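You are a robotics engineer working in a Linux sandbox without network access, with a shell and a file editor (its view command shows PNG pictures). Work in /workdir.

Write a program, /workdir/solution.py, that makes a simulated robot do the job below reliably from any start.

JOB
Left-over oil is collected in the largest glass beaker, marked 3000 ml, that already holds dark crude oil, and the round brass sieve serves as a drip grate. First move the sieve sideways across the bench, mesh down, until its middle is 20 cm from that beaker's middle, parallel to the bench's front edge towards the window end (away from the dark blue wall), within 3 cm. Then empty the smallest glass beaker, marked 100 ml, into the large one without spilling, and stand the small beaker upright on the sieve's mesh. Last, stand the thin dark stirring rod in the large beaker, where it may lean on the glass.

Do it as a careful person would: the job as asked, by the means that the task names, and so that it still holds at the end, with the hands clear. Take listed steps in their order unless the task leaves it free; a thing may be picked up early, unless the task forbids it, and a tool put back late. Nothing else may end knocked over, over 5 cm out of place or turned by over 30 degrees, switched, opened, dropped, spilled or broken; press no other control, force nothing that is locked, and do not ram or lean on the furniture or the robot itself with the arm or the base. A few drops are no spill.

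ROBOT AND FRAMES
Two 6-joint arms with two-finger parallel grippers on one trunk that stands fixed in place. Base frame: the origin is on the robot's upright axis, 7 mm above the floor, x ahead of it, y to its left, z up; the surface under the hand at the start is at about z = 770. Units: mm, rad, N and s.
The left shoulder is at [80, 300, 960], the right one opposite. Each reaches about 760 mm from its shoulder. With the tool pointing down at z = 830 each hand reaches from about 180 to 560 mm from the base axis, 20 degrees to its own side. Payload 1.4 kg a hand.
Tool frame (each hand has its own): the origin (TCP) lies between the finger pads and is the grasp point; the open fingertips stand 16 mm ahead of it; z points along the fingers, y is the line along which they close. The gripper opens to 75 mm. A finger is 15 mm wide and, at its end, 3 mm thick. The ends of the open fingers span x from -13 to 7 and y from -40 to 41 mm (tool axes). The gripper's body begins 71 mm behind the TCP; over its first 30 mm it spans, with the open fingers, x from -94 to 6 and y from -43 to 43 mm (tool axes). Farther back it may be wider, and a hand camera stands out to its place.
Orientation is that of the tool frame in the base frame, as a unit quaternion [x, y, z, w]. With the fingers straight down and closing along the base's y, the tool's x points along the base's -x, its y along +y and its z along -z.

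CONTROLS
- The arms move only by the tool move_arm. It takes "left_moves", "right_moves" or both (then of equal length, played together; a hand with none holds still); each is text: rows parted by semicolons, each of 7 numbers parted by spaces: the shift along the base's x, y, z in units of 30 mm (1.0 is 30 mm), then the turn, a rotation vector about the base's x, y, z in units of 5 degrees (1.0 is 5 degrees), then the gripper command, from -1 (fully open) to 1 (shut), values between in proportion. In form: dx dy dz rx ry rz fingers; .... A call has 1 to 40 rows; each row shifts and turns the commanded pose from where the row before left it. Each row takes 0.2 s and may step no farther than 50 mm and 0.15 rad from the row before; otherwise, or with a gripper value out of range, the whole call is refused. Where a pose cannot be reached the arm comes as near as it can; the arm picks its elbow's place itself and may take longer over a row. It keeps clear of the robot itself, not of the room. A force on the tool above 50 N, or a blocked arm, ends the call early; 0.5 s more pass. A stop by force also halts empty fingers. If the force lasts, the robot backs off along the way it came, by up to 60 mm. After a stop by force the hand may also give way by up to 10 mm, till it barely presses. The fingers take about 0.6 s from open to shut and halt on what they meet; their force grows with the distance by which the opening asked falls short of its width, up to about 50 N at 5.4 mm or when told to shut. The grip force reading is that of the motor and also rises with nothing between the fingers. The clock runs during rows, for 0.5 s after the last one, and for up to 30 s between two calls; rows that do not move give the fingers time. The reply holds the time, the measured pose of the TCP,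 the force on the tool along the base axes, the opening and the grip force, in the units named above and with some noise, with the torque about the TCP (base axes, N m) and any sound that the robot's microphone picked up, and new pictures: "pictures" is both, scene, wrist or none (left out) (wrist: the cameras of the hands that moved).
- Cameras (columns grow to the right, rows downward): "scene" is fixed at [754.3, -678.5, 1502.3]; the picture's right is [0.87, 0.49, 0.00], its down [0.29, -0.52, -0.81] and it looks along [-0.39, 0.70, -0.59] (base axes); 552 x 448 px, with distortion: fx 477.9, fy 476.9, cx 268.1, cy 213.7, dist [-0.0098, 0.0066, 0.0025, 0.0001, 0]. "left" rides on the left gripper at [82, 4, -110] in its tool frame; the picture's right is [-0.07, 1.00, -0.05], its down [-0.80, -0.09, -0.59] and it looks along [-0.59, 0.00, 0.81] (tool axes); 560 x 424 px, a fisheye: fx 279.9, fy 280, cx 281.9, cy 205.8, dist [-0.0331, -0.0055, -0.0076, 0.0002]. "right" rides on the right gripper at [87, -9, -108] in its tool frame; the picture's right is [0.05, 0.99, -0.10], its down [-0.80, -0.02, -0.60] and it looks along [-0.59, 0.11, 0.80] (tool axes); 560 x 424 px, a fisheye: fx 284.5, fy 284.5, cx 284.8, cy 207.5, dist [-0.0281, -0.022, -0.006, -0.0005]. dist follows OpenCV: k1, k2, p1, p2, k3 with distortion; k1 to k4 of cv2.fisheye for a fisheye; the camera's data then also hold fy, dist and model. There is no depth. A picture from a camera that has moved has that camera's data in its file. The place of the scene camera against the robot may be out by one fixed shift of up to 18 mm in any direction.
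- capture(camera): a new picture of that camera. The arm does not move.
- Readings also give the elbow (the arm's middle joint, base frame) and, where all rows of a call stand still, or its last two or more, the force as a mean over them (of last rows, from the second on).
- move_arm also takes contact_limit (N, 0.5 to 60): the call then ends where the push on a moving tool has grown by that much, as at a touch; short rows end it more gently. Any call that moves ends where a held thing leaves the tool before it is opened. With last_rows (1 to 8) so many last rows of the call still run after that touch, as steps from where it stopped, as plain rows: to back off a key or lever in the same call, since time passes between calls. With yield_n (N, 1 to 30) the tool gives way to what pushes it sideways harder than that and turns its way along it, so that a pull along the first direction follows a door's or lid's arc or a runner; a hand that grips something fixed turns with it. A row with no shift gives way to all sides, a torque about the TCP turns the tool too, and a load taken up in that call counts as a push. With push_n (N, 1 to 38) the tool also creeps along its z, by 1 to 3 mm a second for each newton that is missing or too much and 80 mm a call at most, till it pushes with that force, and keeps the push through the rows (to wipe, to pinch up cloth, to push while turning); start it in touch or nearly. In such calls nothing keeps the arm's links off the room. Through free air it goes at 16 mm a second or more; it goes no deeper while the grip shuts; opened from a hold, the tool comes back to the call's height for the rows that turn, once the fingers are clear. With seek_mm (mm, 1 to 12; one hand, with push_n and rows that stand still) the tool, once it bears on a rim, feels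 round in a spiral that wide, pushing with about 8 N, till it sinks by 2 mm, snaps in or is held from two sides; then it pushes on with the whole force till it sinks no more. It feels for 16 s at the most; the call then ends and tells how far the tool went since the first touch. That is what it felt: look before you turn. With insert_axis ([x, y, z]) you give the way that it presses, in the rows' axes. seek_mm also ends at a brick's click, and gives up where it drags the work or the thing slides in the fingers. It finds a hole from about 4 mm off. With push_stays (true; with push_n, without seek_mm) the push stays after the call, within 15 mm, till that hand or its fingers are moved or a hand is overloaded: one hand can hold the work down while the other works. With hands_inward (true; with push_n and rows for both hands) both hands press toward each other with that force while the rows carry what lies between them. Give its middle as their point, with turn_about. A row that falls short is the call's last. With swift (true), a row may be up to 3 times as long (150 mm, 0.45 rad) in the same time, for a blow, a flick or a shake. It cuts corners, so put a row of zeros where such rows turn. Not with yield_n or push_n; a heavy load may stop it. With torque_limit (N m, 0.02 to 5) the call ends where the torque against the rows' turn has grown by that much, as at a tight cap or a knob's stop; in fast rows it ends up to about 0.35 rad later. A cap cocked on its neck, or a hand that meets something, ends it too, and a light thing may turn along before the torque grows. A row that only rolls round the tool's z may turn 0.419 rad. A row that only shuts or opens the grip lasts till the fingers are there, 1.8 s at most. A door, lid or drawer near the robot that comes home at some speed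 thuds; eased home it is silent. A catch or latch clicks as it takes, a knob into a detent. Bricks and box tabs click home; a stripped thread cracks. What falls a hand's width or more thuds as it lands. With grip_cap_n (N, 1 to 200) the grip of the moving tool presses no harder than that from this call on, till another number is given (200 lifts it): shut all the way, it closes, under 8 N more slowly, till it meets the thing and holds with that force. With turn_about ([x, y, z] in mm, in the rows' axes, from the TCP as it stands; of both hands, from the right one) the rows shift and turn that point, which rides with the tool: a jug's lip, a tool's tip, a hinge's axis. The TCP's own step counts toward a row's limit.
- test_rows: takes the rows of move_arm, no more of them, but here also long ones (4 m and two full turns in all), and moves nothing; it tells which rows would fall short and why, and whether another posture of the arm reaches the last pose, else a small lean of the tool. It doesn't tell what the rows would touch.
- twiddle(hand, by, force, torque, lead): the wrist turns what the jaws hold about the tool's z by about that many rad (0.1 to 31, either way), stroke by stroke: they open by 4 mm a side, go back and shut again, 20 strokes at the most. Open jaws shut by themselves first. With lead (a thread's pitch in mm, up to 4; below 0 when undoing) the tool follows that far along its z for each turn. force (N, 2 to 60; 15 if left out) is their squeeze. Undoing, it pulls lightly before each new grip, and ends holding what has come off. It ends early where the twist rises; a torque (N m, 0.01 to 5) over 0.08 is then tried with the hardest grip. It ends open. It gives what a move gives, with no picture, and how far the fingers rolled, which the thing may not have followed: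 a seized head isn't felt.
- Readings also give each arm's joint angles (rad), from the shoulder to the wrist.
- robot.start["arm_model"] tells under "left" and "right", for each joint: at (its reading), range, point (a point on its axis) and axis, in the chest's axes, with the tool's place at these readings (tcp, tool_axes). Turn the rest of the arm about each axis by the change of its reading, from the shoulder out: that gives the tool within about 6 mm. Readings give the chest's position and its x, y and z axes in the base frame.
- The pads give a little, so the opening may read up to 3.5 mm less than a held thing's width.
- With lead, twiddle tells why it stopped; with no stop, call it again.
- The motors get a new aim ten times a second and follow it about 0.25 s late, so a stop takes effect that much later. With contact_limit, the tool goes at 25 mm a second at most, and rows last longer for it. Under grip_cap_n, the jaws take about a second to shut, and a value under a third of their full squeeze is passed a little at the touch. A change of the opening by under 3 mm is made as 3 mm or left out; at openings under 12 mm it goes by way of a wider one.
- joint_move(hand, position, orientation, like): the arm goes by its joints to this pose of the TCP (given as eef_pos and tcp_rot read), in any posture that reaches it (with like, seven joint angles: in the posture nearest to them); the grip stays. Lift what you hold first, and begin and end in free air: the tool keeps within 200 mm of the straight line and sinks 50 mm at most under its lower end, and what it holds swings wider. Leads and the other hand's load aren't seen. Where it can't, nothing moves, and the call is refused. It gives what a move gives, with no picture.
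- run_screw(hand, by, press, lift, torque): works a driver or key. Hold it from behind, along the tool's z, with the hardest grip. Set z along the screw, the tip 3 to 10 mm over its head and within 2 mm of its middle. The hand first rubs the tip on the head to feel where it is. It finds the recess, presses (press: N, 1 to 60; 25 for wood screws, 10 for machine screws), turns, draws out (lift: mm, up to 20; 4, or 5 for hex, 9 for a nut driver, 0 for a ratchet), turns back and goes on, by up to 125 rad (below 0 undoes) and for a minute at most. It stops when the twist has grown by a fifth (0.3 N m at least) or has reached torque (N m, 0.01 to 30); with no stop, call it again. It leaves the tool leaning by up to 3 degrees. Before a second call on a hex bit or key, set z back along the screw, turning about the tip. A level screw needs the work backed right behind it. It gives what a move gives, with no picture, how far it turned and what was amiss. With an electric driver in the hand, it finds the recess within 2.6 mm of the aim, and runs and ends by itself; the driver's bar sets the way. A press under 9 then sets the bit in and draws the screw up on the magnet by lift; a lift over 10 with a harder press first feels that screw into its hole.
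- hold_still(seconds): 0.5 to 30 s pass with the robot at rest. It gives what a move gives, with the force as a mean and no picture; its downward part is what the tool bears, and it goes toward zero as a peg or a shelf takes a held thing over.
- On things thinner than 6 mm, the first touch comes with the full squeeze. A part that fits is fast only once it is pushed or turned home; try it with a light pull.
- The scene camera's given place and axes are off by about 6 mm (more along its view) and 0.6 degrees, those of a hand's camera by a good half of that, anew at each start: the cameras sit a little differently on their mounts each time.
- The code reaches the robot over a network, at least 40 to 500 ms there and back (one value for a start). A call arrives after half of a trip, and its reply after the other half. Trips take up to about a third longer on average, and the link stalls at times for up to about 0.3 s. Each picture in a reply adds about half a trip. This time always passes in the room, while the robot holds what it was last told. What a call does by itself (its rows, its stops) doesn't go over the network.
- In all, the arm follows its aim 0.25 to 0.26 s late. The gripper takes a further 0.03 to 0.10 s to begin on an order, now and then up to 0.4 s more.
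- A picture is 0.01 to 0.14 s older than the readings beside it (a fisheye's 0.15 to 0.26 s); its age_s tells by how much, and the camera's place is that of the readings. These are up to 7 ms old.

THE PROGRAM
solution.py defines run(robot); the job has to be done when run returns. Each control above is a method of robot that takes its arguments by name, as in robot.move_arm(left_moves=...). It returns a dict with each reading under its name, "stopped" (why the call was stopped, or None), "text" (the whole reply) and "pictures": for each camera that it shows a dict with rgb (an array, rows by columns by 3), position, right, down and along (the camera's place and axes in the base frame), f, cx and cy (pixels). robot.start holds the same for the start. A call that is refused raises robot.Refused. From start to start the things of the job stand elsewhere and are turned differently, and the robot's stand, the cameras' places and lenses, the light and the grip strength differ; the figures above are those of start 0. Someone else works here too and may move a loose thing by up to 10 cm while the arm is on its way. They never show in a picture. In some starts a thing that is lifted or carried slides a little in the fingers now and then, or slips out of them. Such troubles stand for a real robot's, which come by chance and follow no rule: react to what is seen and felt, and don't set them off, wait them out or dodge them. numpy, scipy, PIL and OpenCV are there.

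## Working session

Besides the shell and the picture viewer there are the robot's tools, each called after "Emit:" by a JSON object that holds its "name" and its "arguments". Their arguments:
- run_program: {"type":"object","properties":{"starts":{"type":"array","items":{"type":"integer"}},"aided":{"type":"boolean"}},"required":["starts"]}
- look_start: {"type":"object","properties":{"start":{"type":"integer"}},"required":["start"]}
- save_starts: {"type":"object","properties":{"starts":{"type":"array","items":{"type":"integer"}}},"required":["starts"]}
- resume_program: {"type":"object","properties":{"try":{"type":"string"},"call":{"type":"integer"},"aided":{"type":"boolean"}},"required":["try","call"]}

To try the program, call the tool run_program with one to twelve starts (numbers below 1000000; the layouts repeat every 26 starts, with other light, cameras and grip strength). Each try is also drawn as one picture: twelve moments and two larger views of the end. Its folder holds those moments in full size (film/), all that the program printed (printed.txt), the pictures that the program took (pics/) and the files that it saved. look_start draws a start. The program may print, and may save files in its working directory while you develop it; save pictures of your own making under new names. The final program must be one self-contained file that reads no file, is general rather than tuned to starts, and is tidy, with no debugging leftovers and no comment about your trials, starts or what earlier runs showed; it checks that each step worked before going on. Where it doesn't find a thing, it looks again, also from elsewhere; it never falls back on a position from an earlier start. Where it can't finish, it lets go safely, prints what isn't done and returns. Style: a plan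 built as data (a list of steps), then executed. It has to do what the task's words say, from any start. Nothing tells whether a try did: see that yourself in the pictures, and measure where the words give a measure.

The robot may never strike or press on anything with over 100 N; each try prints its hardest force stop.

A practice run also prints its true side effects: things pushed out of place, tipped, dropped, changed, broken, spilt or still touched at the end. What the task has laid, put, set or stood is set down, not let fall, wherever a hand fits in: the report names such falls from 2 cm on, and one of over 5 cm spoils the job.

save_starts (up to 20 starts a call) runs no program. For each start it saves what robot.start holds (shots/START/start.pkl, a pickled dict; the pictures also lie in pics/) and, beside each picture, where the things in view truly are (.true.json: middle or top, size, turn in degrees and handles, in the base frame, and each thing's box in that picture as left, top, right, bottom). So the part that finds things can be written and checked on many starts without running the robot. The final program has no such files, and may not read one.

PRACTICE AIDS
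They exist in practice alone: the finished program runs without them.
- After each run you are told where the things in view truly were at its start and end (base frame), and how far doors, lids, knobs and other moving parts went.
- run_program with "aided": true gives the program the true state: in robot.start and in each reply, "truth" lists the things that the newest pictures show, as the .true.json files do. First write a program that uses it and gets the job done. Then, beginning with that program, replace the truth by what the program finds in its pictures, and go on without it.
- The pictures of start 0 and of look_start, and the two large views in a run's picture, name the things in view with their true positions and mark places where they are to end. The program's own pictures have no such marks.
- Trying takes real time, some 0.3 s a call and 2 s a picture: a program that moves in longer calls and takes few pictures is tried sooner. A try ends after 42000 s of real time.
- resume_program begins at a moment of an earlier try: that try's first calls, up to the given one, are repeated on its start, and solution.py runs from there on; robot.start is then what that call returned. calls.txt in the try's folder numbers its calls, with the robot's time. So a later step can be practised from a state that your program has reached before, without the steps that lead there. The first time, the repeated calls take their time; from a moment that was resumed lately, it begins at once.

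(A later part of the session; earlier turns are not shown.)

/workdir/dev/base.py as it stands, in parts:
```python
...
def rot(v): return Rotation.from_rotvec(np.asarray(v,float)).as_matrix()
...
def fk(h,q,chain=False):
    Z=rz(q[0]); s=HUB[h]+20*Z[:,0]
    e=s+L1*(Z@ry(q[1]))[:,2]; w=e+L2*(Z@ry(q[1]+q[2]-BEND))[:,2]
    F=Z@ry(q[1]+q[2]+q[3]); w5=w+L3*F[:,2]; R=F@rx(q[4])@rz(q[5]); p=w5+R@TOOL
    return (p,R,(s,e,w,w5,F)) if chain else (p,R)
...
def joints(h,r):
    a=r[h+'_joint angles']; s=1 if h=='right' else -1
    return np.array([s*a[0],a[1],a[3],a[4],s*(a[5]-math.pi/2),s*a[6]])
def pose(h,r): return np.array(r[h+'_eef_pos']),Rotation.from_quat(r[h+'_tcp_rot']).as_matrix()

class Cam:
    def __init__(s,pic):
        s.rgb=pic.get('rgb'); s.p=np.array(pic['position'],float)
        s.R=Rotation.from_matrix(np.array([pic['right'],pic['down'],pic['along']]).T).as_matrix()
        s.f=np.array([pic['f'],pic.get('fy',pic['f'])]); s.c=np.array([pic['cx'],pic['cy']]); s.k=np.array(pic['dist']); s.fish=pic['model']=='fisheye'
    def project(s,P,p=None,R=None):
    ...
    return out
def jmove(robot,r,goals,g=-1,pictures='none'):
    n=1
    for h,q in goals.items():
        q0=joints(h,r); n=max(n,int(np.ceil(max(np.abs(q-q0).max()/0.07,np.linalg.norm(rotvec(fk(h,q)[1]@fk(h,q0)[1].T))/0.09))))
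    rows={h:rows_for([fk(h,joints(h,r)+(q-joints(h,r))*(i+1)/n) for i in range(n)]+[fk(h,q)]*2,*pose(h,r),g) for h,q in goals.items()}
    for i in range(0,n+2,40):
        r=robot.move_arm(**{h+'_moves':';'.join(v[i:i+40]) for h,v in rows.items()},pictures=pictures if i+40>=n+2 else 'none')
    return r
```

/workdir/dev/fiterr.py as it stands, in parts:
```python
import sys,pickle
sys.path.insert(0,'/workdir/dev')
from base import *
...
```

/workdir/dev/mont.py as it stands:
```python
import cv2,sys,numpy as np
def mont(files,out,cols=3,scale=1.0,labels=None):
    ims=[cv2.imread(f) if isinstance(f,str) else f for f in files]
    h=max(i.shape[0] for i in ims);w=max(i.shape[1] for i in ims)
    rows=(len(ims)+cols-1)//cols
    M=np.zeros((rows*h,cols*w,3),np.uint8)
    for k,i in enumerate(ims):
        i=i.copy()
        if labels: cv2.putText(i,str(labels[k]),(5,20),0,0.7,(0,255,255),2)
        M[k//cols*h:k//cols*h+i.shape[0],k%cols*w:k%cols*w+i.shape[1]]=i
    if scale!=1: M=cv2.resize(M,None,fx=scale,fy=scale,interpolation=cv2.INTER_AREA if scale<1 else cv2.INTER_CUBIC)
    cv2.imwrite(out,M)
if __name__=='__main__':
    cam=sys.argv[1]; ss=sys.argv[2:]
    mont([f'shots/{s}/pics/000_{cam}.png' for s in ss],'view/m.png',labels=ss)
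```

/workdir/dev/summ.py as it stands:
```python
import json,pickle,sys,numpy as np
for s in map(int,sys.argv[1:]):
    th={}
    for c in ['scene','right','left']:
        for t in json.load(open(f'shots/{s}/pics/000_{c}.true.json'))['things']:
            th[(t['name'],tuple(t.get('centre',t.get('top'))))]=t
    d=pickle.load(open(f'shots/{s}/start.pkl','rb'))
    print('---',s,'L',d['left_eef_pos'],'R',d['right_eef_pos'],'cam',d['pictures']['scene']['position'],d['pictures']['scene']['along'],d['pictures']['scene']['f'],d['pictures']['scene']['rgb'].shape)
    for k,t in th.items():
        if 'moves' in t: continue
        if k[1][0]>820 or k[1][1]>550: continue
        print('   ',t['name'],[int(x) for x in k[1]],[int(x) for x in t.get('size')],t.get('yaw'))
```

```bash
cd /workdir && cat > /tmp/v.py <<'E'
import sys,pickle,cv2
sys.path.insert(0,'/workdir/dev')
from mont import mont
from base import *
log=pickle.load(open(f'runs/006_start7/log.pkl','rb'))
par={'right':([0.16,-0.43,0.18,1.62,1.85,-1.57],[1.52,3.98,0.4],[-0.49,0.21,-0.09],[5.65,3.87,-4.21]),'left':([0.16,-0.4,-0.22,4.15,-0.64,-1.79],[-0.29,1.52,-2.29],[-0.15,0.12,-0.05],[16.7,-1.47,-4.49])}
def true(h,r):
    p,R=fk(h,joints(h,r)+np.array(par[h][0])*D); return p+par[h][3],R
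ims=[]
for k,ax in ((4,0),(5,1),(6,1),(7,1)):
    r=log[k]; c=Cam(r['pictures']['left']); p0,R0=pose('left',r); p,R=true('left',r)
    c.p,c.R=p+R@(R0.T@(c.p-p0)+par['left'][1]),R@rot(np.array(par['left'][2])*D)@R0.T@c.R
    p,R=true('right',r); print(R.T@(c.p-p))
    A,Z=np.meshgrid(np.arange(-150,130,.5),np.arange(-330,50,.5),indexing='ij')
    P=np.stack([A,A*0,Z] if ax==0 else [A*0-20,A,Z],-1)
    u=c.project(p+P@R.T).astype(np.float32); im=cv2.remap(c.rgb[:,:,::-1],u[...,0],u[...,1],cv2.INTER_CUBIC); im=(255*(im/255)**0.6).astype(np.uint8)
    for a in range(-150,130,50): cv2.line(im,(0,(a+150)*2),(800,(a+150)*2),(0,0,255),1); cv2.putText(im,str(a),(0,(a+150)*2+12),0,.45,(0,255,255))
    for z in range(-300,50,50): cv2.line(im,((z+330)*2,0),((z+330)*2,600),(0,0,255),1); cv2.putText(im,str(z),((z+330)*2,550),0,.45,(0,255,255))
    ims.append(im)
mont(ims,'view/m.png',cols=2)
E
python3 /tmp/v.py
```

```text
[-17.03288148 447.80528925 -61.70671125]
[404.99269676 -17.86610883 -65.97120469]
[-492.60506109   25.27033732  -60.21075852]
[-493.05209512   23.47209588  -63.66614366]
```

View /workdir/view/m.png

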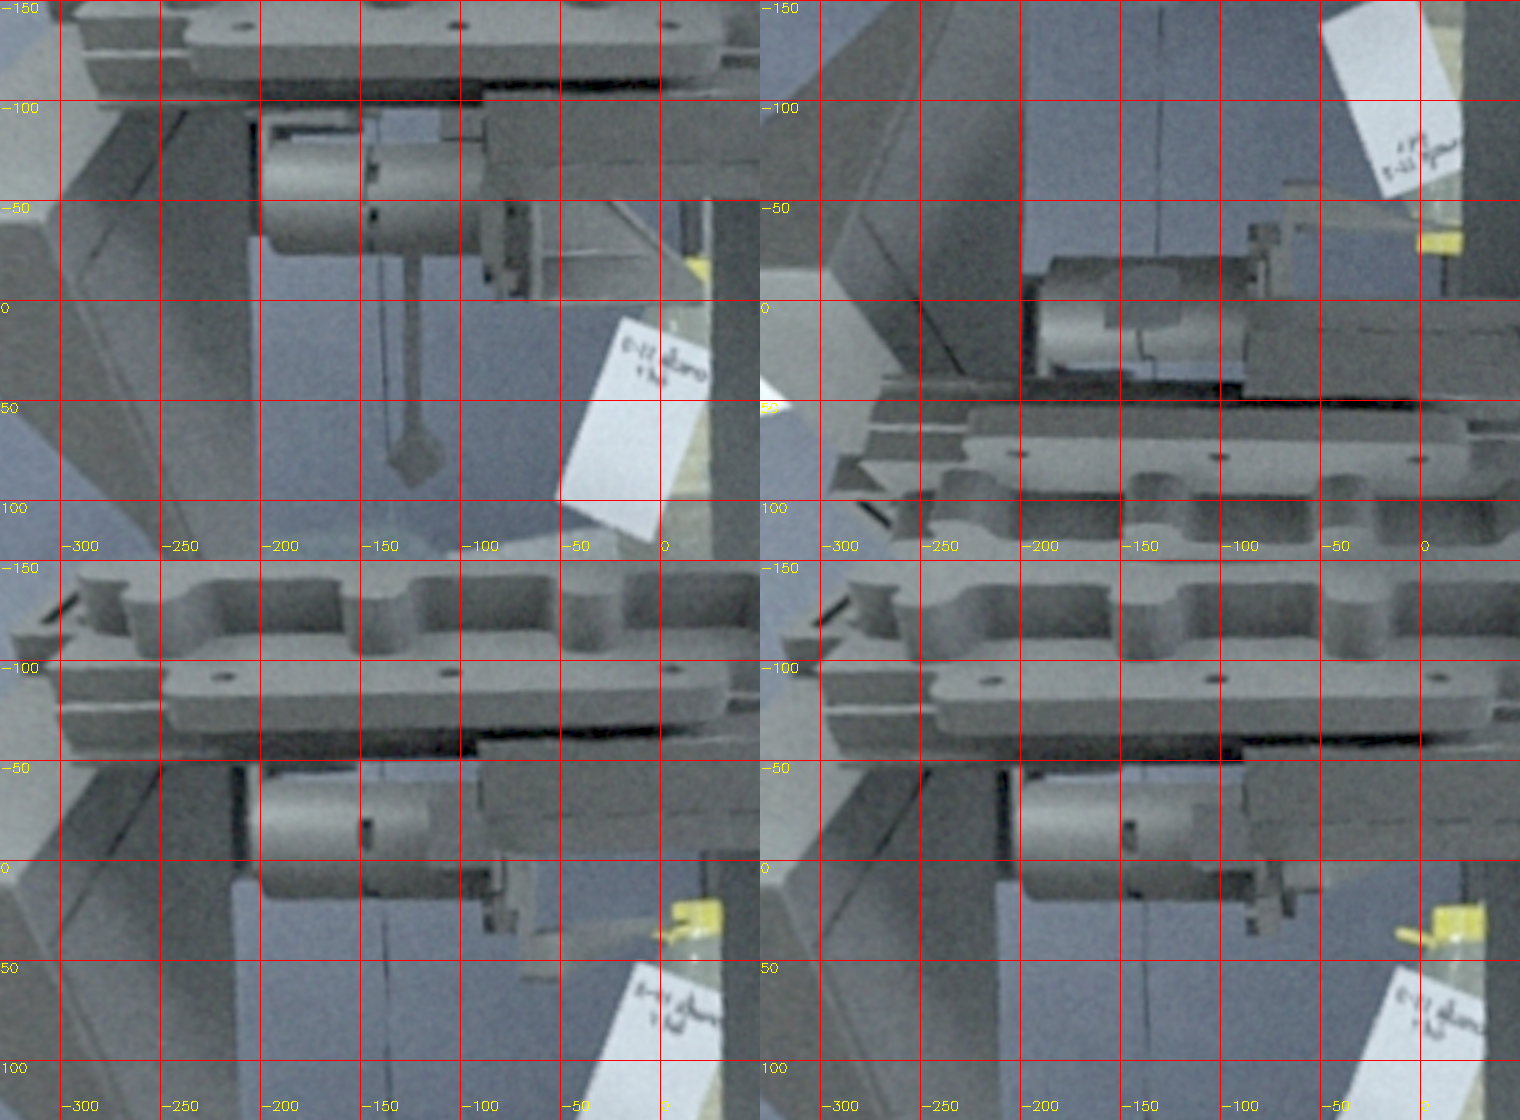

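```bash
cd /workdir
cat > /tmp/v.py <<'E'
import sys,pickle,cv2,glob
sys.path.insert(0,'/workdir/dev')
from mont import mont
from base import *
from scipy.optimize import minimize
V=[]
for f in glob.glob('shots/*/start.pkl'):
    r=pickle.load(open(f,'rb'))
    for h in ('left','right'):
        c=Cam(r['pictures'][h]); p,R=pose(h,r); c.p,c.R=R.T@(c.p-p),R.T@c.R; c.g=cv2.GaussianBlur(np.log(c.rgb.astype(np.float32).mean(2)+5),(0,0),.7); V.append((h,c,r[h+'_grip_width']))
print(set(v[2] for v in V))
def planes(st):
    A,Z=np.meshgrid(np.arange(-60,20,st),np.arange(-80,30,st),indexing='ij')
    return np.array([np.stack([A,A*0+s*37.5,Z],-1) for s in (-1,1)]+[np.stack([A*0+6,s*(A+70),Z],-1) for s in (-1,1)])
def warp(c,P,d):
    u=c.project(P,p=c.p+d).astype(np.float32); return np.array([cv2.remap(c.g,a[...,0],a[...,1],cv2.INTER_LINEAR) for a in u])
P=planes(1.0)[:,:,30:]; d=np.zeros((len(V),3))
def hp(a): a=np.array([x-cv2.GaussianBlur(x,(0,0),5) for x in a]); return a/a.std()
for it in range(3):
    M=np.mean([hp(warp(v[1],P,x)) for v,x in zip(V,d)],0)
    sol=[minimize(lambda x:-(hp(warp(v[1],P,x))*M).mean(),x,method='Nelder-Mead',options=dict(xatol=.05,fatol=1e-3,initial_simplex=x+np.r_[np.zeros((1,3)),2*np.eye(3)])) for v,x in zip(V,d)]
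    d=np.array([s.x for s in sol]); ok=np.array([-s.fun for s in sol]); ok=ok>0.6*np.median(ok); d-=d[ok].mean(0)
L=np.array([v[0]=='left' for v in V])
print(ok.sum(),d[ok].std(0),d[ok&L].mean(0),d[ok&~L].mean(0), 'cam axes',np.array([x@v[1].R for v,x in zip(V,d)])[ok].std(0),abs(d[ok]).max(0))
P=planes(1/7); M=np.mean([warp(v[1],P,x) for v,x,o in zip(V,d,ok) if o],0); ims=[]
for k,m in enumerate(M):
    im=cv2.cvtColor(np.clip((m-3.5)*170,0,255).astype(np.uint8),cv2.COLOR_GRAY2BGR)
    for a in range(-60,20,10): cv2.line(im,(0,(a+60)*7),(800,(a+60)*7),(0,0,255),1); cv2.putText(im,str(a if k<2 else a+70),(0,(a+60)*7+12),0,.45,(0,255,255))
    for z in range(-80,30,10): cv2.line(im,((z+80)*7,0),((z+80)*7,600),(0,0,255),1); cv2.putText(im,str(z),((z+80)*7,550),0,.45,(0,255,255))
    ims.append(im)
    for z in (-60,-50,-40,-30,-20,-10,0,5,10,13):
        col=cv2.GaussianBlur(m,(0,0),2)[:,(z+80)*7]; g=np.gradient(col)
        print(z,round((np.argmin(g)/7-60) if k<2 else (np.argmax(g[180:])+180)/7+10,1),end='; ')
    print()
mont(ims,'view/m.png',cols=2,scale=.8)
E
python3 /tmp/v.py
```

```text
{74.9, 75.0, 75.2, 75.1}
64 [3.0549495  2.32011464 3.94748515] [ 0.3087174  -1.14686741 -0.92206916] [-0.34987973  1.29978306  1.04501172] cam axes [2.30030644 2.45538851 4.35463824] [10.39142352  5.76202246 12.15197435]
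-60 2.3; -50 -15.9; -40 -36.9; -30 -30.0; -20 -24.0; -10 -16.7; 0 -10.4; 5 -4.4; 10 -1.6; 13 19.3; 
-60 0.7; -50 -15.4; -40 -49.3; -30 -42.1; -20 -35.4; -10 -28.6; 0 -22.6; 5 -19.4; 10 -15.7; 13 -11.6; 
-60 62.3; -50 62.3; -40 59.0; -30 55.0; -20 50.9; -10 46.9; 0 45.0; 5 44.1; 10 43.3; 13 42.7; 
-60 41.7; -50 39.7; -40 39.1; -30 38.6; -20 37.9; -10 44.0; 0 42.0; 5 41.1; 10 40.3; 13 39.7; 
```

View /workdir/view/m.png

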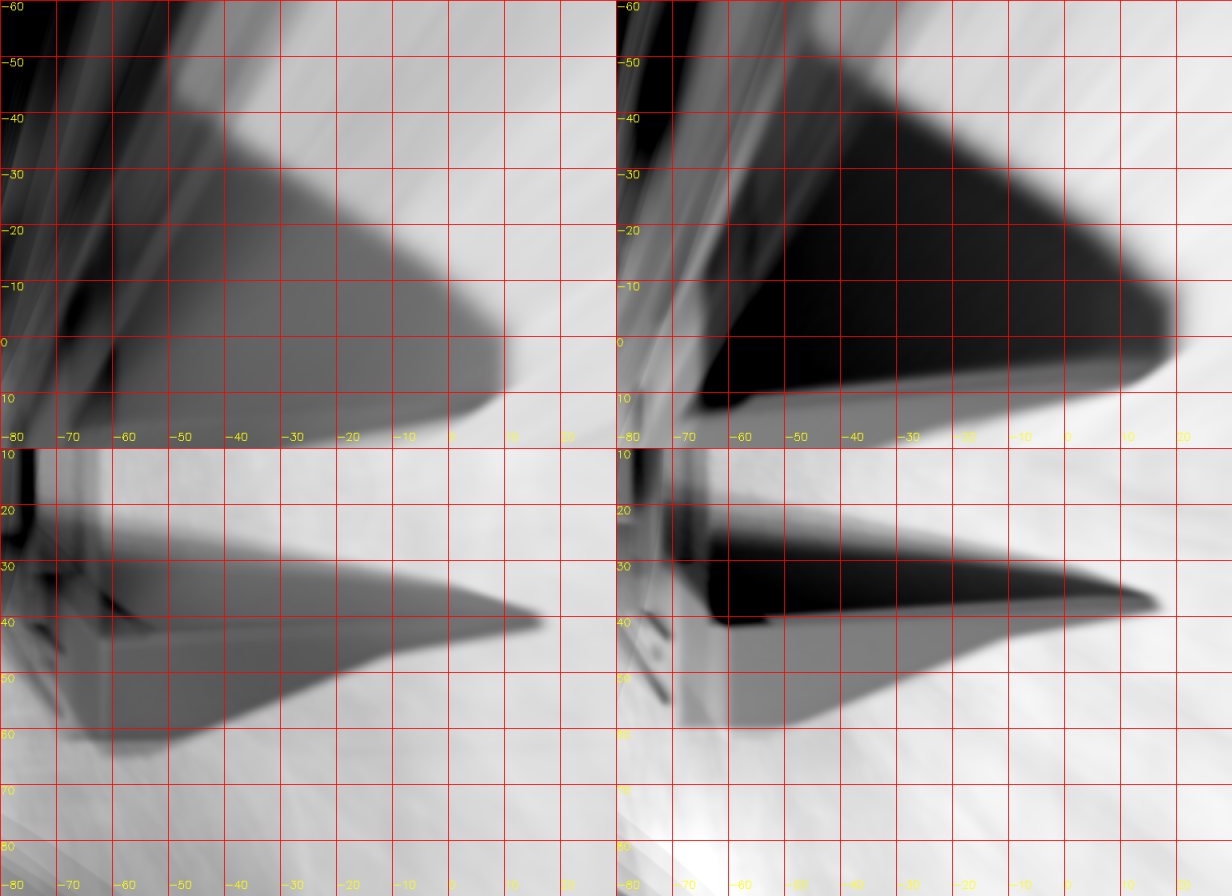

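```bash
cd /workdir && mkdir -p dev/parts && cat > dev/parts/10_geometry.py <<'E'
"""Collect left-over oil: move the sieve, empty the small beaker, stand it on the mesh, stow the rod.

The hands first look at the bench from several postures. Its speckled top ties all pictures
together, which gives the bench's height and the errors of the arms and cameras. The things are
then found by their rims and edges, and looked at again just before each grasp. The job itself is
the list PLAN at the end of this file. Units: mm, rad, N; all places are in the base frame.
"""
import itertools
import math
from collections import namedtuple

import cv2
import numpy as np
from scipy.optimize import minimize
from scipy.spatial.transform import Rotation

DEG = math.pi / 180
UP = np.array([0.0, 0.0, 1.0])
HANDS = ("left", "right")


class Trouble(Exception):
    """A step cannot go on as planned."""


# ---------------------------------------------------------------------------- geometry

def turn(vector):
    return cv2.Rodrigues(np.asarray(vector, float))[0]


def turn_of(matrix):
    return Rotation.from_matrix(matrix).as_rotvec()


def about_x(angle):
    c, s = math.cos(angle), math.sin(angle)
    return np.array([[1, 0, 0], [0, c, -s], [0, s, c]])


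def about_y(angle):
    c, s = math.cos(angle), math.sin(angle)
    return np.array([[c, 0, s], [0, 1, 0], [-s, 0, c]])


def about_z(angle):
    c, s = math.cos(angle), math.sin(angle)
    return np.array([[c, -s, 0], [s, c, 0], [0, 0, 1]])


def level(angle):
    """The level unit vector (or vectors) with this bearing."""
    return np.stack([np.cos(angle), np.sin(angle), np.zeros_like(angle)], -1)


def bearing(vector):
    return math.atan2(vector[1], vector[0])


def norm(vectors):
    return np.linalg.norm(vectors, axis=-1)


def unit(vectors):
    return vectors / norm(vectors)[..., None]


def at_height(point, z):
    return np.array([point[0], point[1], z])


def apart(a, b):
    """The level distance between two points."""
    return math.hypot(a[0] - b[0], a[1] - b[1])


def ring(count):
    return level(np.arange(count) * 2 * math.pi / count)


def polyline(corners, spacing):
    """Points along the lines through the corners, at most so far apart."""
    corners = np.asarray(corners, float)
    legs = [np.linspace(a, b, int(norm(b - a) / spacing) + 1, endpoint=False)
            for a, b in zip(corners, corners[1:])]
    return np.vstack(legs + [corners[-1:]])


def attitude(heading, pitch):
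    """Tool axes with the fingers pointing so far below level and closing level, camera below."""
    return about_z(heading) @ about_y(math.pi / 2 + pitch)


class Pose(namedtuple("Pose", "p R")):
    """A place p and axes R (as columns)."""

    def __matmul__(self, other):
        return Pose(self.p + self.R @ other.p, self.R @ other.R)

    def inverse(self):
        return Pose(-self.R.T @ self.p, self.R.T)

    def carry(self, points):
        return self.p + np.asarray(points) @ self.R.T

    def shifted(self, shift):
        return Pose(self.p + shift, self.R)

    def toward(self, other, share):
        spin = turn(share * turn_of(other.R @ self.R.T))
        return Pose(self.p + share * (other.p - self.p), spin @ self.R)

    def line_to(self, other, step=8.0):
        """Poses along the straight way to the other pose, this one left out."""
        span = max(norm(other.p - self.p), 120 * norm(turn_of(other.R @ self.R.T)))
        count = int(span / step) + 1
        return [self.toward(other, (k + 1) / count) for k in range(count)]


E
cat > dev/parts/20_arm.py <<'E'
# ---------------------------------------------------------------------------- the arm

SHOULDER_OUT, UPPER_ARM, FOREARM, WRIST_LINK = 20.0, 264.0, 252.25, 74.0
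ELBOW_STRAIGHT = 0.2402
WRIST_TO_TCP = np.array([44.0, 0.0, 166.3])
JOINT_LOW = np.array([-100, -80, 26, -85, -85, -115]) * DEG
JOINT_HIGH = np.array([100, 112, 168, 85, 85, 115]) * DEG
LINK_WEIGHTS = np.array([12.0, 9.0, 5.0, 9.0])
FULL_OPEN = 75.0

# One finger in tool axes, with y counted from the face of its pad.
FINGER_OUTER_EDGE = [(6, 23.3, -70), (6, 23.3, -48), (6, 8.3, -11), (6, 3.3, 16)]
FINGER_BACK_EDGE = [(-2, 0, 16), (-18.4, 0.7, 0), (-51.5, 2.5, -40), (-76, 4, -70)]
FINGER = np.vstack([polyline(FINGER_OUTER_EDGE, 4), polyline(FINGER_BACK_EDGE, 5),
                    polyline([(6, 4, -70), (6, 0, 16)], 4),
                    polyline([(-2, 3.3, 16), (-27, 8.3, -11), (-76, 23.3, -70)], 6)])
PALM = np.vstack([polyline([(6, -43, z), (6, 43, z), (-94, 43, z), (-94, -43, z), (6, -43, z)], 9)
                  for z in (-64, -90)])
BARREL = polyline([(-44, 0, -100), (-44, 0, -185)], 22)

# What is estimated for each arm, as slices of its error vector, with the expected spread of each.
JOINT_OFFSET, SAG, SHIFT, MOUNT_SHIFT, MOUNT_TURN = (
    slice(0, 6), slice(6, 10), slice(10, 13), slice(13, 16), slice(16, 19))
ARM_SPREAD = np.r_[np.array([0.5, 0.6, 0.6, 2.5, 2.5, 3.5]) * DEG,
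                   np.array([0.04, 0.06, 0.25, 0.25]) * DEG, [2.0] * 3, [0.7] * 3, [0.3 * DEG] * 3]
USUAL_SAG = np.array([0.03, 0.03, 0.35, 0.35]) * DEG

Links = namedtuple("Links", "shoulder elbow wrist knuckle plane wrist_axes tool")


class Arm:
    """One arm's kinematics: as its motors read it, and as it truly stands."""

    def __init__(self, name, start):
        self.name = name
        axes = np.array(start["arm_model"][name]["point"]) + start["chest position"]
        self.hub = at_height(axes[0], axes[1][2])
        self.expected = np.zeros(len(ARM_SPREAD))
        self.expected[SAG] = USUAL_SAG
        self.errors = self.expected.copy()
        self.read(start)
        self.home = self.q
        self.aim = self.reading
        self.aimed_opening = self.opening
        self.camera = self.reading.inverse().carry(start["pictures"][name]["position"])
        self.load = None
        self._zero = (None, None)

    def read(self, reply):
        a, side = reply[self.name + "_joint angles"], 1 if self.name == "right" else -1
        self.q = np.array([side * a[0], a[1], a[3], a[4], side * (a[5] - math.pi / 2), side * a[6]])
        self.reading = Pose(np.array(reply[self.name + "_eef_pos"], float),
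                            Rotation.from_quat(reply[self.name + "_tcp_rot"]).as_matrix())
        self.opening = reply[self.name + "_grip_width"]
        self.force = np.array(reply[self.name + "_contact_force"], float)

    def links(self, q):
        plane = about_z(q[0])
        out = plane[:, 0]
        fore = q[1] + q[2] - ELBOW_STRAIGHT
        shoulder = self.hub + SHOULDER_OUT * out
        elbow = shoulder + UPPER_ARM * (math.sin(q[1]) * out + math.cos(q[1]) * UP)
        wrist = elbow + FOREARM * (math.sin(fore) * out + math.cos(fore) * UP)
        wrist_axes = plane @ about_y(q[1] + q[2] + q[3])
        knuckle = wrist + WRIST_LINK * wrist_axes[:, 2]
        axes = wrist_axes @ about_x(q[4]) @ about_z(q[5])
        return Links(shoulder, elbow, wrist, knuckle, plane, wrist_axes,
                     Pose(knuckle + axes @ WRIST_TO_TCP, axes))

    def _bend(self, q, errors):
        """How far each joint truly stands from its reading: a fixed offset and sag under weight."""
        k = self.links(q)
        joints = np.array([k.shoulder, k.elbow, k.wrist, k.knuckle, k.knuckle + 100 * k.tool.R[:, 2]])
        middles = (joints[:-1] + joints[1:]) / 2
        bend = errors[JOINT_OFFSET].copy()
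        for j, axis in enumerate([k.plane[:, 1]] * 3 + [k.wrist_axes[:, 0]]):
            lever = LINK_WEIGHTS[j:] @ (middles[j:] - joints[j]) / 1000
            bend[j + 1] += errors[SAG][j] * (lever[0] * axis[1] - lever[1] * axis[0])
        return bend

    def _shift(self, errors):
        """The readings of the tool's place are zeroed in the starting posture."""
        if self._zero[0] != errors.tobytes():
            bent = self.links(self.home + self._bend(self.home, errors)).tool.p
            self._zero = (errors.tobytes(), errors[SHIFT] + self.links(self.home).tool.p - bent)
        return self._zero[1]

    def true_links(self, q, errors=None):
        errors = self.errors if errors is None else errors
        k, shift = self.links(q + self._bend(q, errors)), self._shift(errors)
        return Links(k.shoulder + shift, k.elbow + shift, k.wrist + shift, k.knuckle + shift,
                     k.plane, k.wrist_axes, k.tool.shifted(shift))

    @property
    def tool(self):
        """Where the tool truly is now."""
        return self.true_links(self.q).tool.shifted(self.reading.p - self.links(self.q).tool.p)

    def joints_for(self, pose):
        """The joint readings that truly put the tool at this pose, or None."""
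        knuckle = pose.p - self._shift(self.errors) - pose.R @ WRIST_TO_TCP - self.hub
        swing = bearing(knuckle)
        axes = about_z(-swing) @ pose.R
        yaw = -math.asin(max(-1.0, min(1.0, axes[1, 2])))
        pitch = math.atan2(axes[0, 2], axes[2, 2]) % (2 * math.pi)
        out = math.hypot(knuckle[0], knuckle[1]) - SHOULDER_OUT - WRIST_LINK * math.sin(pitch)
        up = knuckle[2] - WRIST_LINK * math.cos(pitch)
        cosine = (out ** 2 + up ** 2 - UPPER_ARM ** 2 - FOREARM ** 2) / (2 * UPPER_ARM * FOREARM)
        if abs(cosine) > 1:
            return None
        fold = math.acos(cosine)
        lean = math.atan2(out, up) - math.atan2(FOREARM * math.sin(fold), UPPER_ARM + FOREARM * cosine)
        rolled = about_x(-yaw) @ about_y(-pitch) @ axes
        elbow = fold + ELBOW_STRAIGHT
        q = np.array([swing, lean, elbow, pitch - lean - elbow, yaw, bearing(rolled[:, 0])])
        if (q < JOINT_LOW - 0.2).any() or (q > JOINT_HIGH + 0.2).any():
            return None
        q -= self._bend(q, self.errors)
        return q if (q >= JOINT_LOW).all() and (q <= JOINT_HIGH).all() else None

    def parts(self, q, opening):
        """The arm's shape by name: convex parts, each as points and the radius around them."""
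        k = self.true_links(q)
        finger = FINGER + [0, opening / 2, 0]
        housing = self.camera + [6, 0, -9]
        motor = k.knuckle - 70 * k.wrist_axes[:, 0]
        return {
            "finger": (k.tool.carry(finger), 0),
            "thumb": (k.tool.carry(finger * [1, -1, 1]), 0),
            "palm": (k.tool.carry(PALM), 1),
            "barrel": (k.tool.carry(BARREL), 31),
            "camera": (k.tool.carry(housing + [[0, -5, 0], [0, 5, 0]]), 16),
            "stalk": (k.tool.carry(np.linspace([-20, 0, housing[2]], housing, 12)), 6),
            "motor": (np.array([k.wrist, (k.wrist + motor) / 2, motor]), 42),
            "forearm": (np.linspace(k.elbow, k.wrist, 8), 42),
            "upper arm": (np.linspace(k.shoulder, k.elbow, 7), 42),
        }


E
cat > dev/parts/30_views.py <<'E'
# ---------------------------------------------------------------------------- pictures

def blur(image, sigma):
    return cv2.GaussianBlur(image, (0, 0), sigma)


def sample(image, pixels):
    """The image's values at any array of pixel places; zero outside of it."""
    flat = pixels.reshape(-1, pixels.shape[-2], 2).astype(np.float32)
    values = cv2.remap(image, flat[..., 0], flat[..., 1], cv2.INTER_LINEAR)
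    return values.reshape(pixels.shape[:-1] + image.shape[2:])


class View:
    """One picture with its lens, and the best estimate of where it was taken from."""

    def __init__(self, name, picture, arms):
        self.name = name
        self.rgb = np.asarray(picture["rgb"])[..., :3].astype(np.float32)
        self.light = np.log(self.rgb.mean(2) + 8)
        self.focal = np.array([picture["f"], picture.get("fy", picture["f"])])
        self.middle = np.array([picture["cx"], picture["cy"]])
        self.dist = np.asarray(picture.get("dist", np.zeros(5)), float)
        self.fisheye = picture.get("model") == "fisheye"
        axes = np.array([picture["right"], picture["down"], picture["along"]]).T
        self.given = Pose(np.array(picture["position"], float), Rotation.from_matrix(axes).as_matrix())
        self.pose = self.given
        self.arm = arms.get(name)
        self.postures = {arm: (arm.q, arm.opening) for arm in arms.values()}
        self.play = np.zeros(6)
        self.clear = None

    def project(self, points, pose=None):
        pose = pose or self.pose
        x, y, z = np.moveaxis((np.asarray(points, float) - pose.p) @ pose.R, -1, 0)
        k = self.dist
        if self.fisheye:
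            off = np.maximum(np.hypot(x, y), 1e-9)
            angle = np.arctan2(off, z)
            a2 = np.minimum(angle ** 2, 1.5)
            gain = angle * (1 + a2 * (k[0] + a2 * (k[1] + a2 * (k[2] + a2 * k[3])))) / off
            return np.stack([x * gain, y * gain], -1) * self.focal + self.middle
        x, y = x / np.maximum(z, 1), y / np.maximum(z, 1)
        r2 = np.minimum(x * x + y * y, 2)
        gain = 1 + r2 * (k[0] + r2 * (k[1] + r2 * k[4]))
        bent = [x * gain + 2 * k[2] * x * y + k[3] * (r2 + 2 * x * x),
                y * gain + 2 * k[3] * x * y + k[2] * (r2 + 2 * y * y)]
        return np.stack(bent, -1) * self.focal + self.middle

    def mask_robot(self):
        """Mark the pixels that show the room, not the robot or the lens's dark corners."""
        height, width = self.light.shape
        clear = np.ones((height, width), np.uint8)
        for arm, (q, opening) in self.postures.items():
            for name, (points, radius) in arm.parts(q, opening).items():
                if arm is self.arm and name not in ("finger", "thumb", "palm", "barrel"):
                    continue
                points = points[(points - self.pose.p) @ self.pose.R[:, 2] > radius + 5]
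                if len(points):
                    pixels = self.project(points[:, None] + radius * ring(8) @ self.pose.R.T)
                    pixels = np.clip(pixels.reshape(-1, 2), -2000, 2000).astype(np.int32)
                    cv2.fillConvexPoly(clear, cv2.convexHull(pixels), 0)
        if self.fisheye:
            rows, columns = np.ogrid[:height, :width]
            outer = np.hypot(columns - self.middle[0], rows - self.middle[1]) > 0.48 * width
            clear[outer & (blur(self.rgb.max(2), 1.5) < 14)] = 0
        self.clear = cv2.erode(clear, np.ones((7, 7), np.uint8), borderValue=0).astype(np.float32)


class Grid:
    """A square raster on level planes, onto which pictures are laid out as seen from above."""

    def __init__(self, low, high, step):
        self.low, self.step = np.asarray(low, float)[:2], step
        self.xy = np.stack(np.meshgrid(np.arange(low[0], high[0], step),
                                       np.arange(low[1], high[1], step), indexing="ij"), -1)

    @classmethod
    def around(cls, middle, reach, step):
        return cls(middle[:2] - reach, middle[:2] + reach, step)

    def pixels(self, view, z):
        return view.project(np.dstack([self.xy, np.full(self.xy.shape[:2], z)]))


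WORK_AREA = Grid((150, -620), (980, 620), 2.0)


def speckle(view, z):
    """The picture's fine pattern laid out on the bench, with even contrast."""
    pixels = WORK_AREA.pixels(view, z)
    shrink = view.focal[0] * WORK_AREA.step / (2 * max(view.pose.p[2] - z, 60))
    flat = sample(blur(view.light, max(0.3, 0.35 * shrink)), pixels)
    fine = blur(flat, 1.0) - blur(flat, 3.5)
    seen = cv2.erode(sample(view.clear, pixels), np.ones((5, 5), np.uint8))
    return seen * fine / (np.sqrt(blur(fine * fine, 4)) + 0.004)


def match_speckle(first, second, reach, half=12):
    """Places (x, y, x, y) where patches of one laid-out picture are found again in the other."""
    reach, pitch = int(reach / WORK_AREA.step), 22 if reach > 40 else 16
    found = []
    for i, j in itertools.product(range(half, first.shape[0] - half, pitch),
                                  range(half, first.shape[1] - half, pitch)):
        patch = first[i - half:i + half + 1, j - half:j + half + 1]
        top, left = max(0, i - half - reach), max(0, j - half - reach)
        field = second[top:i + half + reach + 1, left:j + half + reach + 1]
        energy = float((patch * patch).sum())
        if energy < 0.3 * patch.size or not field.any():
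            continue
        fit = cv2.matchTemplate(field, patch, cv2.TM_CCORR) / energy
        _, best, _, (b, a) = cv2.minMaxLoc(fit)
        if not (0 < a < fit.shape[0] - 1 and 0 < b < fit.shape[1] - 1):
            continue
        twin = field[a:a + 2 * half + 1, b:b + 2 * half + 1]
        if best < max(0.35, 0.6 * math.sqrt((twin * twin).sum() / energy)):
            continue
        m = fit[a - 1:a + 2, b - 1:b + 2]
        cross = (m[2, 2] + m[0, 0] - m[2, 0] - m[0, 2]) / 4
        curve = np.array([[m[2, 1] + m[0, 1] - 2 * best, cross], [cross, m[1, 2] + m[1, 0] - 2 * best]])
        if np.linalg.eigvalsh(curve)[1] < -0.05:
            fine = np.linalg.solve(curve, [(m[0, 1] - m[2, 1]) / 2, (m[1, 0] - m[1, 2]) / 2])
            found.append([i, j, top + a + half + fine[0], left + b + half + fine[1]])
    found = np.reshape(found, (-1, 4)) * WORK_AREA.step + np.tile(WORK_AREA.low, 2)
    if len(found) < 10:
        return found[:0]
    warp, agree = cv2.findHomography(found[:, :2], found[:, 2:], cv2.RANSAC, 2.5)
    return found[agree[:, 0] > 0] if warp is not None and agree.sum() >= 10 else found[:0]


def mount_shift(views):
    """How far a hand's camera sits from its given place, from the outline of its open fingers."""
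    view = views[0]
    q, opening = view.postures[view.arm]
    mount = view.arm.links(q).tool.inverse() @ view.given
    light = blur(np.mean([v.light for v in views], 0), 0.6)
    outline = np.vstack([polyline(FINGER_OUTER_EDGE[1:], 3), polyline(FINGER_BACK_EDGE[:3], 3)[:-5]])
    outline = np.array([(outline + [0, opening / 2, 0]) * [1, side, 1] for side in (1, -1)])
    along = unit(np.gradient(view.project(outline, mount), axis=1))
    outward = along[..., ::-1] * np.array([[[-1, 1]], [[1, -1]]])

    def contrast(shifts, gap):
        pixels = view.project(outline - shifts[:, None, None], mount)
        step = sample(light, pixels + gap * outward) - sample(light, pixels - gap * outward)
        return np.tanh(step / 0.6).mean((1, 2))

    best = np.zeros(3)
    for spacing, count, gap in ((1.5, 9, 2.5), (0.5, 4, 1.2), (0.15, 4, 1.0)):
        steps = np.arange(-count, count + 1) * spacing
        shifts = best + np.array(list(itertools.product(steps, repeat=3)))
        best = shifts[np.argmax(contrast(shifts, gap))]
    return best


# ---------------------------------------------------------------------------- calibration

SCENE_SPREAD = np.r_[[10.0] * 3, [0.45 * DEG] * 3]
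PLAY_SPREAD = np.r_[[0.6] * 3, [0.15 * DEG] * 3]
BENCH_SPREAD = np.array([80.0])
HAND_OVER_BENCH = 90.0

Tie = namedtuple("Tie", "first second first_rays second_rays")


class Calibration:
    """Fits the arms' and cameras' errors and the bench's height to the speckle seen in all views."""

    def __init__(self, arms):
        self.arms = arms
        self.scene_errors = np.zeros(6)
        self.first_guess = np.array([min(arm.reading.p[2] for arm in arms.values()) - HAND_OVER_BENCH])
        self.height = self.first_guess.copy()
        self.ties = []
        self.references = {}

    @property
    def bench(self):
        return float(self.height[0])

    def camera_pose(self, view):
        if view.arm is None:
            return Pose(view.given.p + self.scene_errors[:3], turn(self.scene_errors[3:]) @ view.given.R)
        arm, q = view.arm, view.postures[view.arm][0]
        slack = Pose(arm.errors[MOUNT_SHIFT] + view.play[:3], turn(arm.errors[MOUNT_TURN] + view.play[3:]))
        return arm.true_links(q).tool @ slack @ arm.links(q).tool.inverse() @ view.given

    def place(self, view):
        view.pose = self.camera_pose(view)
        view.mask_robot()

    def survey(self, views):
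        """Calibrate from scratch; tells whether both hands' pictures are tied to each other."""
        for arm in self.arms.values():
            shift = mount_shift([view for view in views if view.arm is arm])
            arm.expected[MOUNT_SHIFT] = arm.errors[MOUNT_SHIFT] = shift
        pairs = [(a, b) for a, b in itertools.combinations(views, 2) if a.arm or b.arm]
        for reach, mixed in ((70, False), (70, True), (16, True), (8, True)):
            for view in views:
                self.place(view)
            flat = {view: speckle(view, self.bench) for view in views}
            ties = [self._tie(a, b, flat[a], flat[b], reach) for a, b in pairs if mixed or a.arm is b.arm]
            self.ties = [tie for tie in ties if tie]
            self._adjust(8)
        for view in views:
            self.place(view)
        self.references = {view: speckle(view, self.bench) for view in views}
        across = [tie for tie in self.ties if {tie.first.name, tie.second.name} == set(HANDS)]
        return sum(len(tie.first_rays) for tie in across) > 150

    def add(self, view):
        """Place a new picture, and refine the calibration by it where it shows enough of the bench."""
        self.place(view)
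        if view.arm is None or not self.references:
            return
        flat = speckle(view, self.bench)
        nearest = sorted(self.references, key=lambda other: norm(other.pose.p - view.pose.p))[:3]
        ties = [self._tie(view, other, flat, speckle(other, self.bench), 16) for other in nearest]
        if any(ties):
            self.ties += [tie for tie in ties if tie]
            self._adjust(2)
            self.place(view)

    def _tie(self, first, second, first_flat, second_flat, reach):
        found = match_speckle(first_flat, second_flat, reach)
        if not len(found):
            return None
        z = np.full((len(found), 1), self.bench)
        return Tie(first, second, unit(np.c_[found[:, :2], z] - first.pose.p) @ first.pose.R,
                   unit(np.c_[found[:, 2:], z] - second.pose.p) @ second.pose.R)

    def _landing(self, view, rays):
        """Where rays meet the bench, and how that moves with the camera's shift and turn."""
        rays = rays @ view.pose.R.T
        legs = rays * ((self.bench - view.pose.p[2]) / rays[:, 2:])
        by_shift = np.zeros((len(rays), 2, 3))
        by_shift[:, :, :2] = np.eye(2)
        by_shift[:, :, 2] = -rays[:, :2] / rays[:, 2:]
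        return view.pose.p[:2] + legs[:, :2], np.dstack([by_shift, np.cross(legs[:, None], by_shift)])

    def _sensitivity(self, view, start, count):
        """How the camera's shift (against the bench) and turn follow from all the unknowns."""
        rates = np.zeros((6, count))
        rates[2, start[id(self.height)]] = -1
        for values in (view.arm.errors, view.play) if view.arm else (self.scene_errors,):
            for k, value in enumerate(values):
                values[k] = value + 1e-5
                moved = self.camera_pose(view)
                values[k] = value
                spin = moved.R @ view.pose.R.T
                rates[:, start[id(values)] + k] = np.r_[moved.p - view.pose.p,
                                                        spin[2, 1], spin[0, 2], spin[1, 0]] / 1e-5
        return rates

    def _adjust(self, rounds):
        """Robust Gauss-Newton steps that make tied rays meet on the bench."""
        views = list(dict.fromkeys(view for tie in self.ties for view in tie[:2]))
        blocks = [(self.height, self.first_guess, BENCH_SPREAD), (self.scene_errors, 0, SCENE_SPREAD)]
        blocks += [(arm.errors, arm.expected, ARM_SPREAD) for arm in self.arms.values()]
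        blocks += [(view.play, 0, PLAY_SPREAD) for view in views if view.arm]
        ends = np.cumsum([len(block[0]) for block in blocks])
        start = {id(block[0]): end - len(block[0]) for block, end in zip(blocks, ends)}
        spread = np.concatenate([block[2] for block in blocks])
        for _ in range(rounds):
            for view in views:
                view.pose = self.camera_pose(view)
            rates = {view: self._sensitivity(view, start, len(spread)) * spread for view in views}
            normal = np.eye(len(spread))
            pull = np.concatenate([values - usual for values, usual, _ in blocks]) / spread
            landings = [self._landing(t.first, t.first_rays) + self._landing(t.second, t.second_rays)
                        for t in self.ties]
            typical = max(1.0, 2 * np.median([np.median(norm(a - b)) for a, _, b, _ in landings] or [0]))
            for tie, (here, by_first, there, by_second) in zip(self.ties, landings):
                miss = here - there
                weight = np.repeat(1 / (1 + (norm(miss) / typical) ** 2), 2)
                slope = np.dstack([by_first, -by_second]).reshape(-1, 12)
                heights = tie.first.pose.p[2] + tie.second.pose.p[2] - 2 * self.bench
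                slope[:, [2, 8]] -= miss.reshape(-1, 1) / heights  # shrinking the room must not pay
                both = np.vstack([rates[tie.first], rates[tie.second]])
                normal += both.T @ (slope.T * weight @ slope) @ both
                pull += both.T @ (slope.T @ (weight * miss.ravel()))
            step = np.linalg.solve(normal, pull) * spread
            for (values, _, _), change in zip(blocks, np.split(step, ends[:-1])):
                values -= change
        for view in views + list(self.references):
            view.pose = self.camera_pose(view)


E
cat > dev/lib.py <<'E'
import glob,pickle,sys,time
for f in sorted(glob.glob('/workdir/dev/parts/*.py')): exec(compile(open(f).read(),f,'exec'))
np.set_printoptions(suppress=True,linewidth=190,precision=1)
def things(r):
    T={}
    for t in r.get('truth',[]):
        if t['name']=='test sieve': T['sieve']=t
        if t['name']=='tarry glass rod': T['rod']=t
        if t['name']=='glass beaker' and t['size'][0]<60: T['small']=t
        if t['name']=='glass beaker' and t['size'][0]>145: T['large']=t
    return T
def layout(s):
    import json
    return {'truth':[t for c in ('scene','left','right') for t in json.load(open(f'/workdir/shots/{s%26}/pics/000_{c}.true.json'))['things']]}
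def load_views(log):
    arms={h:Arm(h,log[0]) for h in HANDS}; V=[]
    for r in log:
        if 'time_s' in r:
            for a in arms.values(): a.read(r)
        V.append({n:View(n,p,arms) for n,p in r['pictures'].items()})
    return arms,V
E
cat > /tmp/v.py <<'E'
import sys; sys.path.insert(0,'/workdir/dev')
from lib import *
import lib
from mont import mont
for sp in (2.0,15.0):
  ARM_SPREAD[SHIFT]=sp
  for s in (0,1,7,10):
    log=pickle.load(open(f'runs/005_start{s}/log.pkl','rb')); arms,V=load_views(log)
    views=[V[0]['scene']]+[V[k][h] for k in (0,1,3,5,7) for h in HANDS]
    t=time.time(); c=Calibration(arms); ok=c.survey(views)
    print(s,ok,'t',round(time.time()-t,1),'bench err',round(c.bench-things(log[0])['sieve']['foot_top_z'][0],1),len(c.ties),c.scene_errors[:3])
    for a in arms.values(): print('   ',a.errors[JOINT_OFFSET]/DEG,a.errors[SAG]/DEG*10,a.errors[SHIFT],a.expected[MOUNT_SHIFT],a.errors[MOUNT_SHIFT]-a.expected[MOUNT_SHIFT])
mont([(v.rgb[...,::-1]*(v.clear[...,None]*.5+.5)+(1-v.clear[...,None])*[0,0,60]).astype(np.uint8) for v in (views[0],views[5],views[8])],'view/m.png')
f=c.references[views[3]]; a=np.fft.irfft2(abs(np.fft.rfft2(f))**2); a/=a[0,0]; a[:6,:6]=a[-6:,:6]=a[:6,-6:]=a[-6:,-6:]=0; print(a.max(),np.unravel_index(a.argmax(),a.shape),a.shape)
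E
python3 /tmp/v.py
```

```text
0 True t 13.6 bench err 0.8 55 [-0.6  1.5 -9.8]
    [-0.6 -0.4  0.2 -2.1 -2.6  3.2] [0.2 0.4 3.1 4.1] [0.4 0.1 0.5] [-0.8  1.1 -3.6] [-0.7 -0.  -0.2]
    [ 0.  -0.6 -0.   0.4  1.4 -3.4] [0.3 0.2 3.6 3.3] [-0.4 -0.2  0.1] [ 2.9  4.8 -2.4] [-1.   0.4 -0.3]
1 True t 12.3 bench err 2.0 53 [ 0.1  4.8 -6.4]
    [ 0.3 -0.1 -0.1 -2.6  0.4  1.2] [0.  0.3 4.2 3.2] [ 0.1 -0.4 -0. ] [ 7.3  3.5 -8.3] [-1.  -0.6  0.1]
    [ 0.5 -0.3 -0.2  2.5  1.9 -0.7] [0.2 0.2 4.  3.1] [-0.1  0.2  0.4] [3.1 0.7 3. ] [-0.8  0.6 -0.3]
7 True t 11.5 bench err 1.2 54 [ 2.8 -3.8 -5.7]
    [-0.2 -0.  -0.3  3.9 -0.7 -2. ] [0.1 0.2 4.  3.7] [0.6 0.3 0.5] [ 1.9  1.6 -2.9] [-0.9  0.1  0.1]
    [ 0.2 -0.4 -0.3  1.7  1.7 -1.5] [0.3 0.1 3.8 3.4] [-0.8 -0.1 -0.1] [2.4 4.8 1.6] [-0.5  0.6 -0.2]
10 True t 12.4 bench err 2.0 45 [ 1.6  0.  -9.3]
    [-0.1 -0.2 -0.3  2.1 -1.2 -2.1] [0.2 0.2 4.6 3.2] [ 0.4 -0.2  0.5] [-4.3 -0.5  2.5] [-0.6 -0.3  0.3]
    [ 0.4 -0.2 -0.1  0.1  1.5 -5.8] [0.3 0.3 5.  2.3] [-0.5  0.2 -0. ] [-5.   3.6  0.3] [-1.   0.1 -0.5]
0 True t 13.5 bench err 8.0 55 [-0.7  0.5 -2.6]
    [-0.7 -0.4  0.2 -2.1 -2.6  3.3] [0.2 0.4 3.1 4.1] [ 1.6 -0.4  7.7] [-0.8  1.1 -3.6] [-0.7 -0.  -0.2]
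    [-0.  -0.6 -0.   0.4  1.4 -3.4] [0.3 0.2 3.6 3.3] [-0.  -0.6  7.3] [ 2.9  4.8 -2.4] [-1.   0.4 -0.3]
1 True t 12.4 bench err 7.2 53 [ 0.3  2.3 -1.6]
    [ 0.2 -0.1 -0.1 -2.6  0.4  1.2] [0.  0.3 4.1 3.2] [ 0.1 -3.   5.1] [ 7.3  3.5 -8.3] [-1.  -0.6  0.1]
    [ 0.5 -0.4 -0.2  2.5  1.9 -0.7] [0.2 0.2 4.  3.1] [-0.6 -2.2  5.7] [3.1 0.7 3. ] [-0.8  0.6 -0.3]
7 True t 11.7 bench err 6.5 54 [ 0.7 -2.1 -1. ]
    [-0.3  0.  -0.3  3.9 -0.7 -2. ] [0.1 0.2 4.2 3.7] [0.7 2.6 5.8] [ 1.9  1.6 -2.9] [-0.9  0.   0.1]
    [ 0.1 -0.4 -0.3  1.7  1.7 -1.5] [0.3 0.1 3.7 3.4] [-2.2  2.2  5.1] [2.4 4.8 1.6] [-0.6  0.6 -0.2]
10 True t 11.9 bench err 9.0 45 [ 0.5  0.2 -2.6]
    [-0.1 -0.2 -0.3  2.1 -1.2 -2.1] [0.2 0.2 4.7 3.2] [ 0.4 -0.5  7.4] [-4.3 -0.5  2.5] [-0.6 -0.3  0.3]
    [ 0.4 -0.2 -0.   0.1  1.5 -5.7] [0.3 0.3 4.9 2.3] [-1.5 -0.   6.8] [-5.   3.6  0.3] [-1.   0.1 -0.5]
0.10158623 (np.int64(11), np.int64(8)) (415, 620)
```

View /workdir/view/m.png

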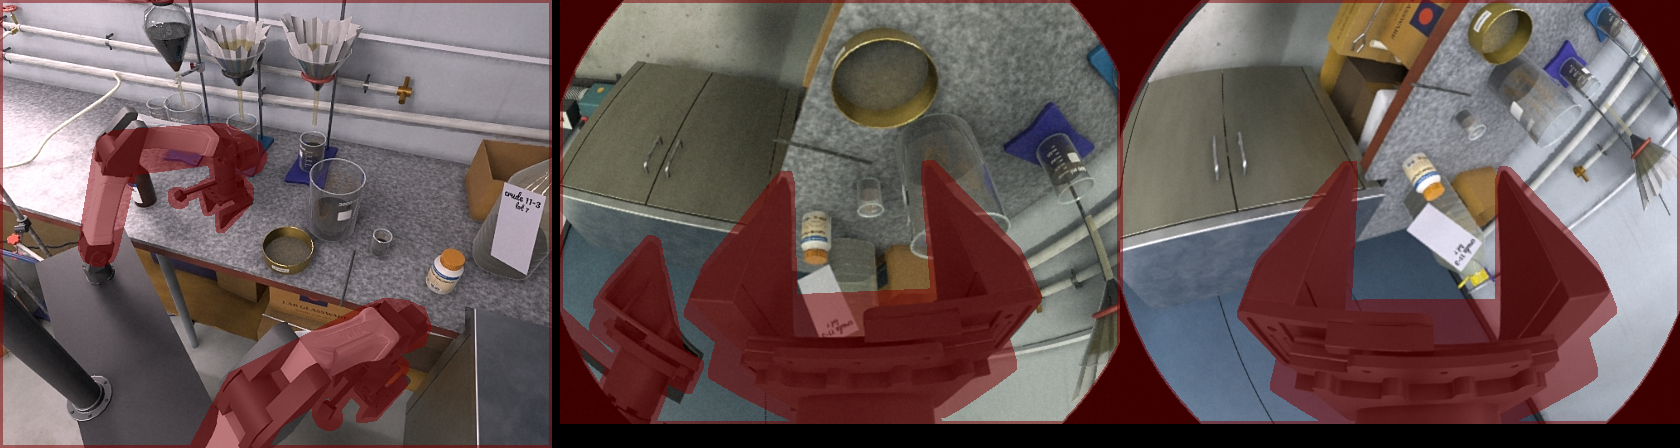

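```bash
cd /workdir && cat > solution.py <<'E'
import sys, pickle
sys.path.insert(0,'/workdir/dev')
from base import *
def run(robot):
    r=robot.start; log=[r]
    r=robot.move_arm(right_moves=';'.join(['-0.2 0 1 0 0 0 -1']*4),left_moves=';'.join(['-0.2 0 1 0 0 0 -1']*4))
    M=np.array([-1,1,1,1,-1,-1])
    for q in ((10,0,85,83,0,0),(5,-12,82,78,-25,55),(38,-25,97,78,10,-55),(25,22,50,83,0,0)):
        q=np.array(q)*D
        r=jmove(robot,r,{'right':q,'left':q*M},pictures='wrist'); log.append(r)
    pickle.dump(log, open('log.pkl','wb'))
E
```

```text
(no output)
```

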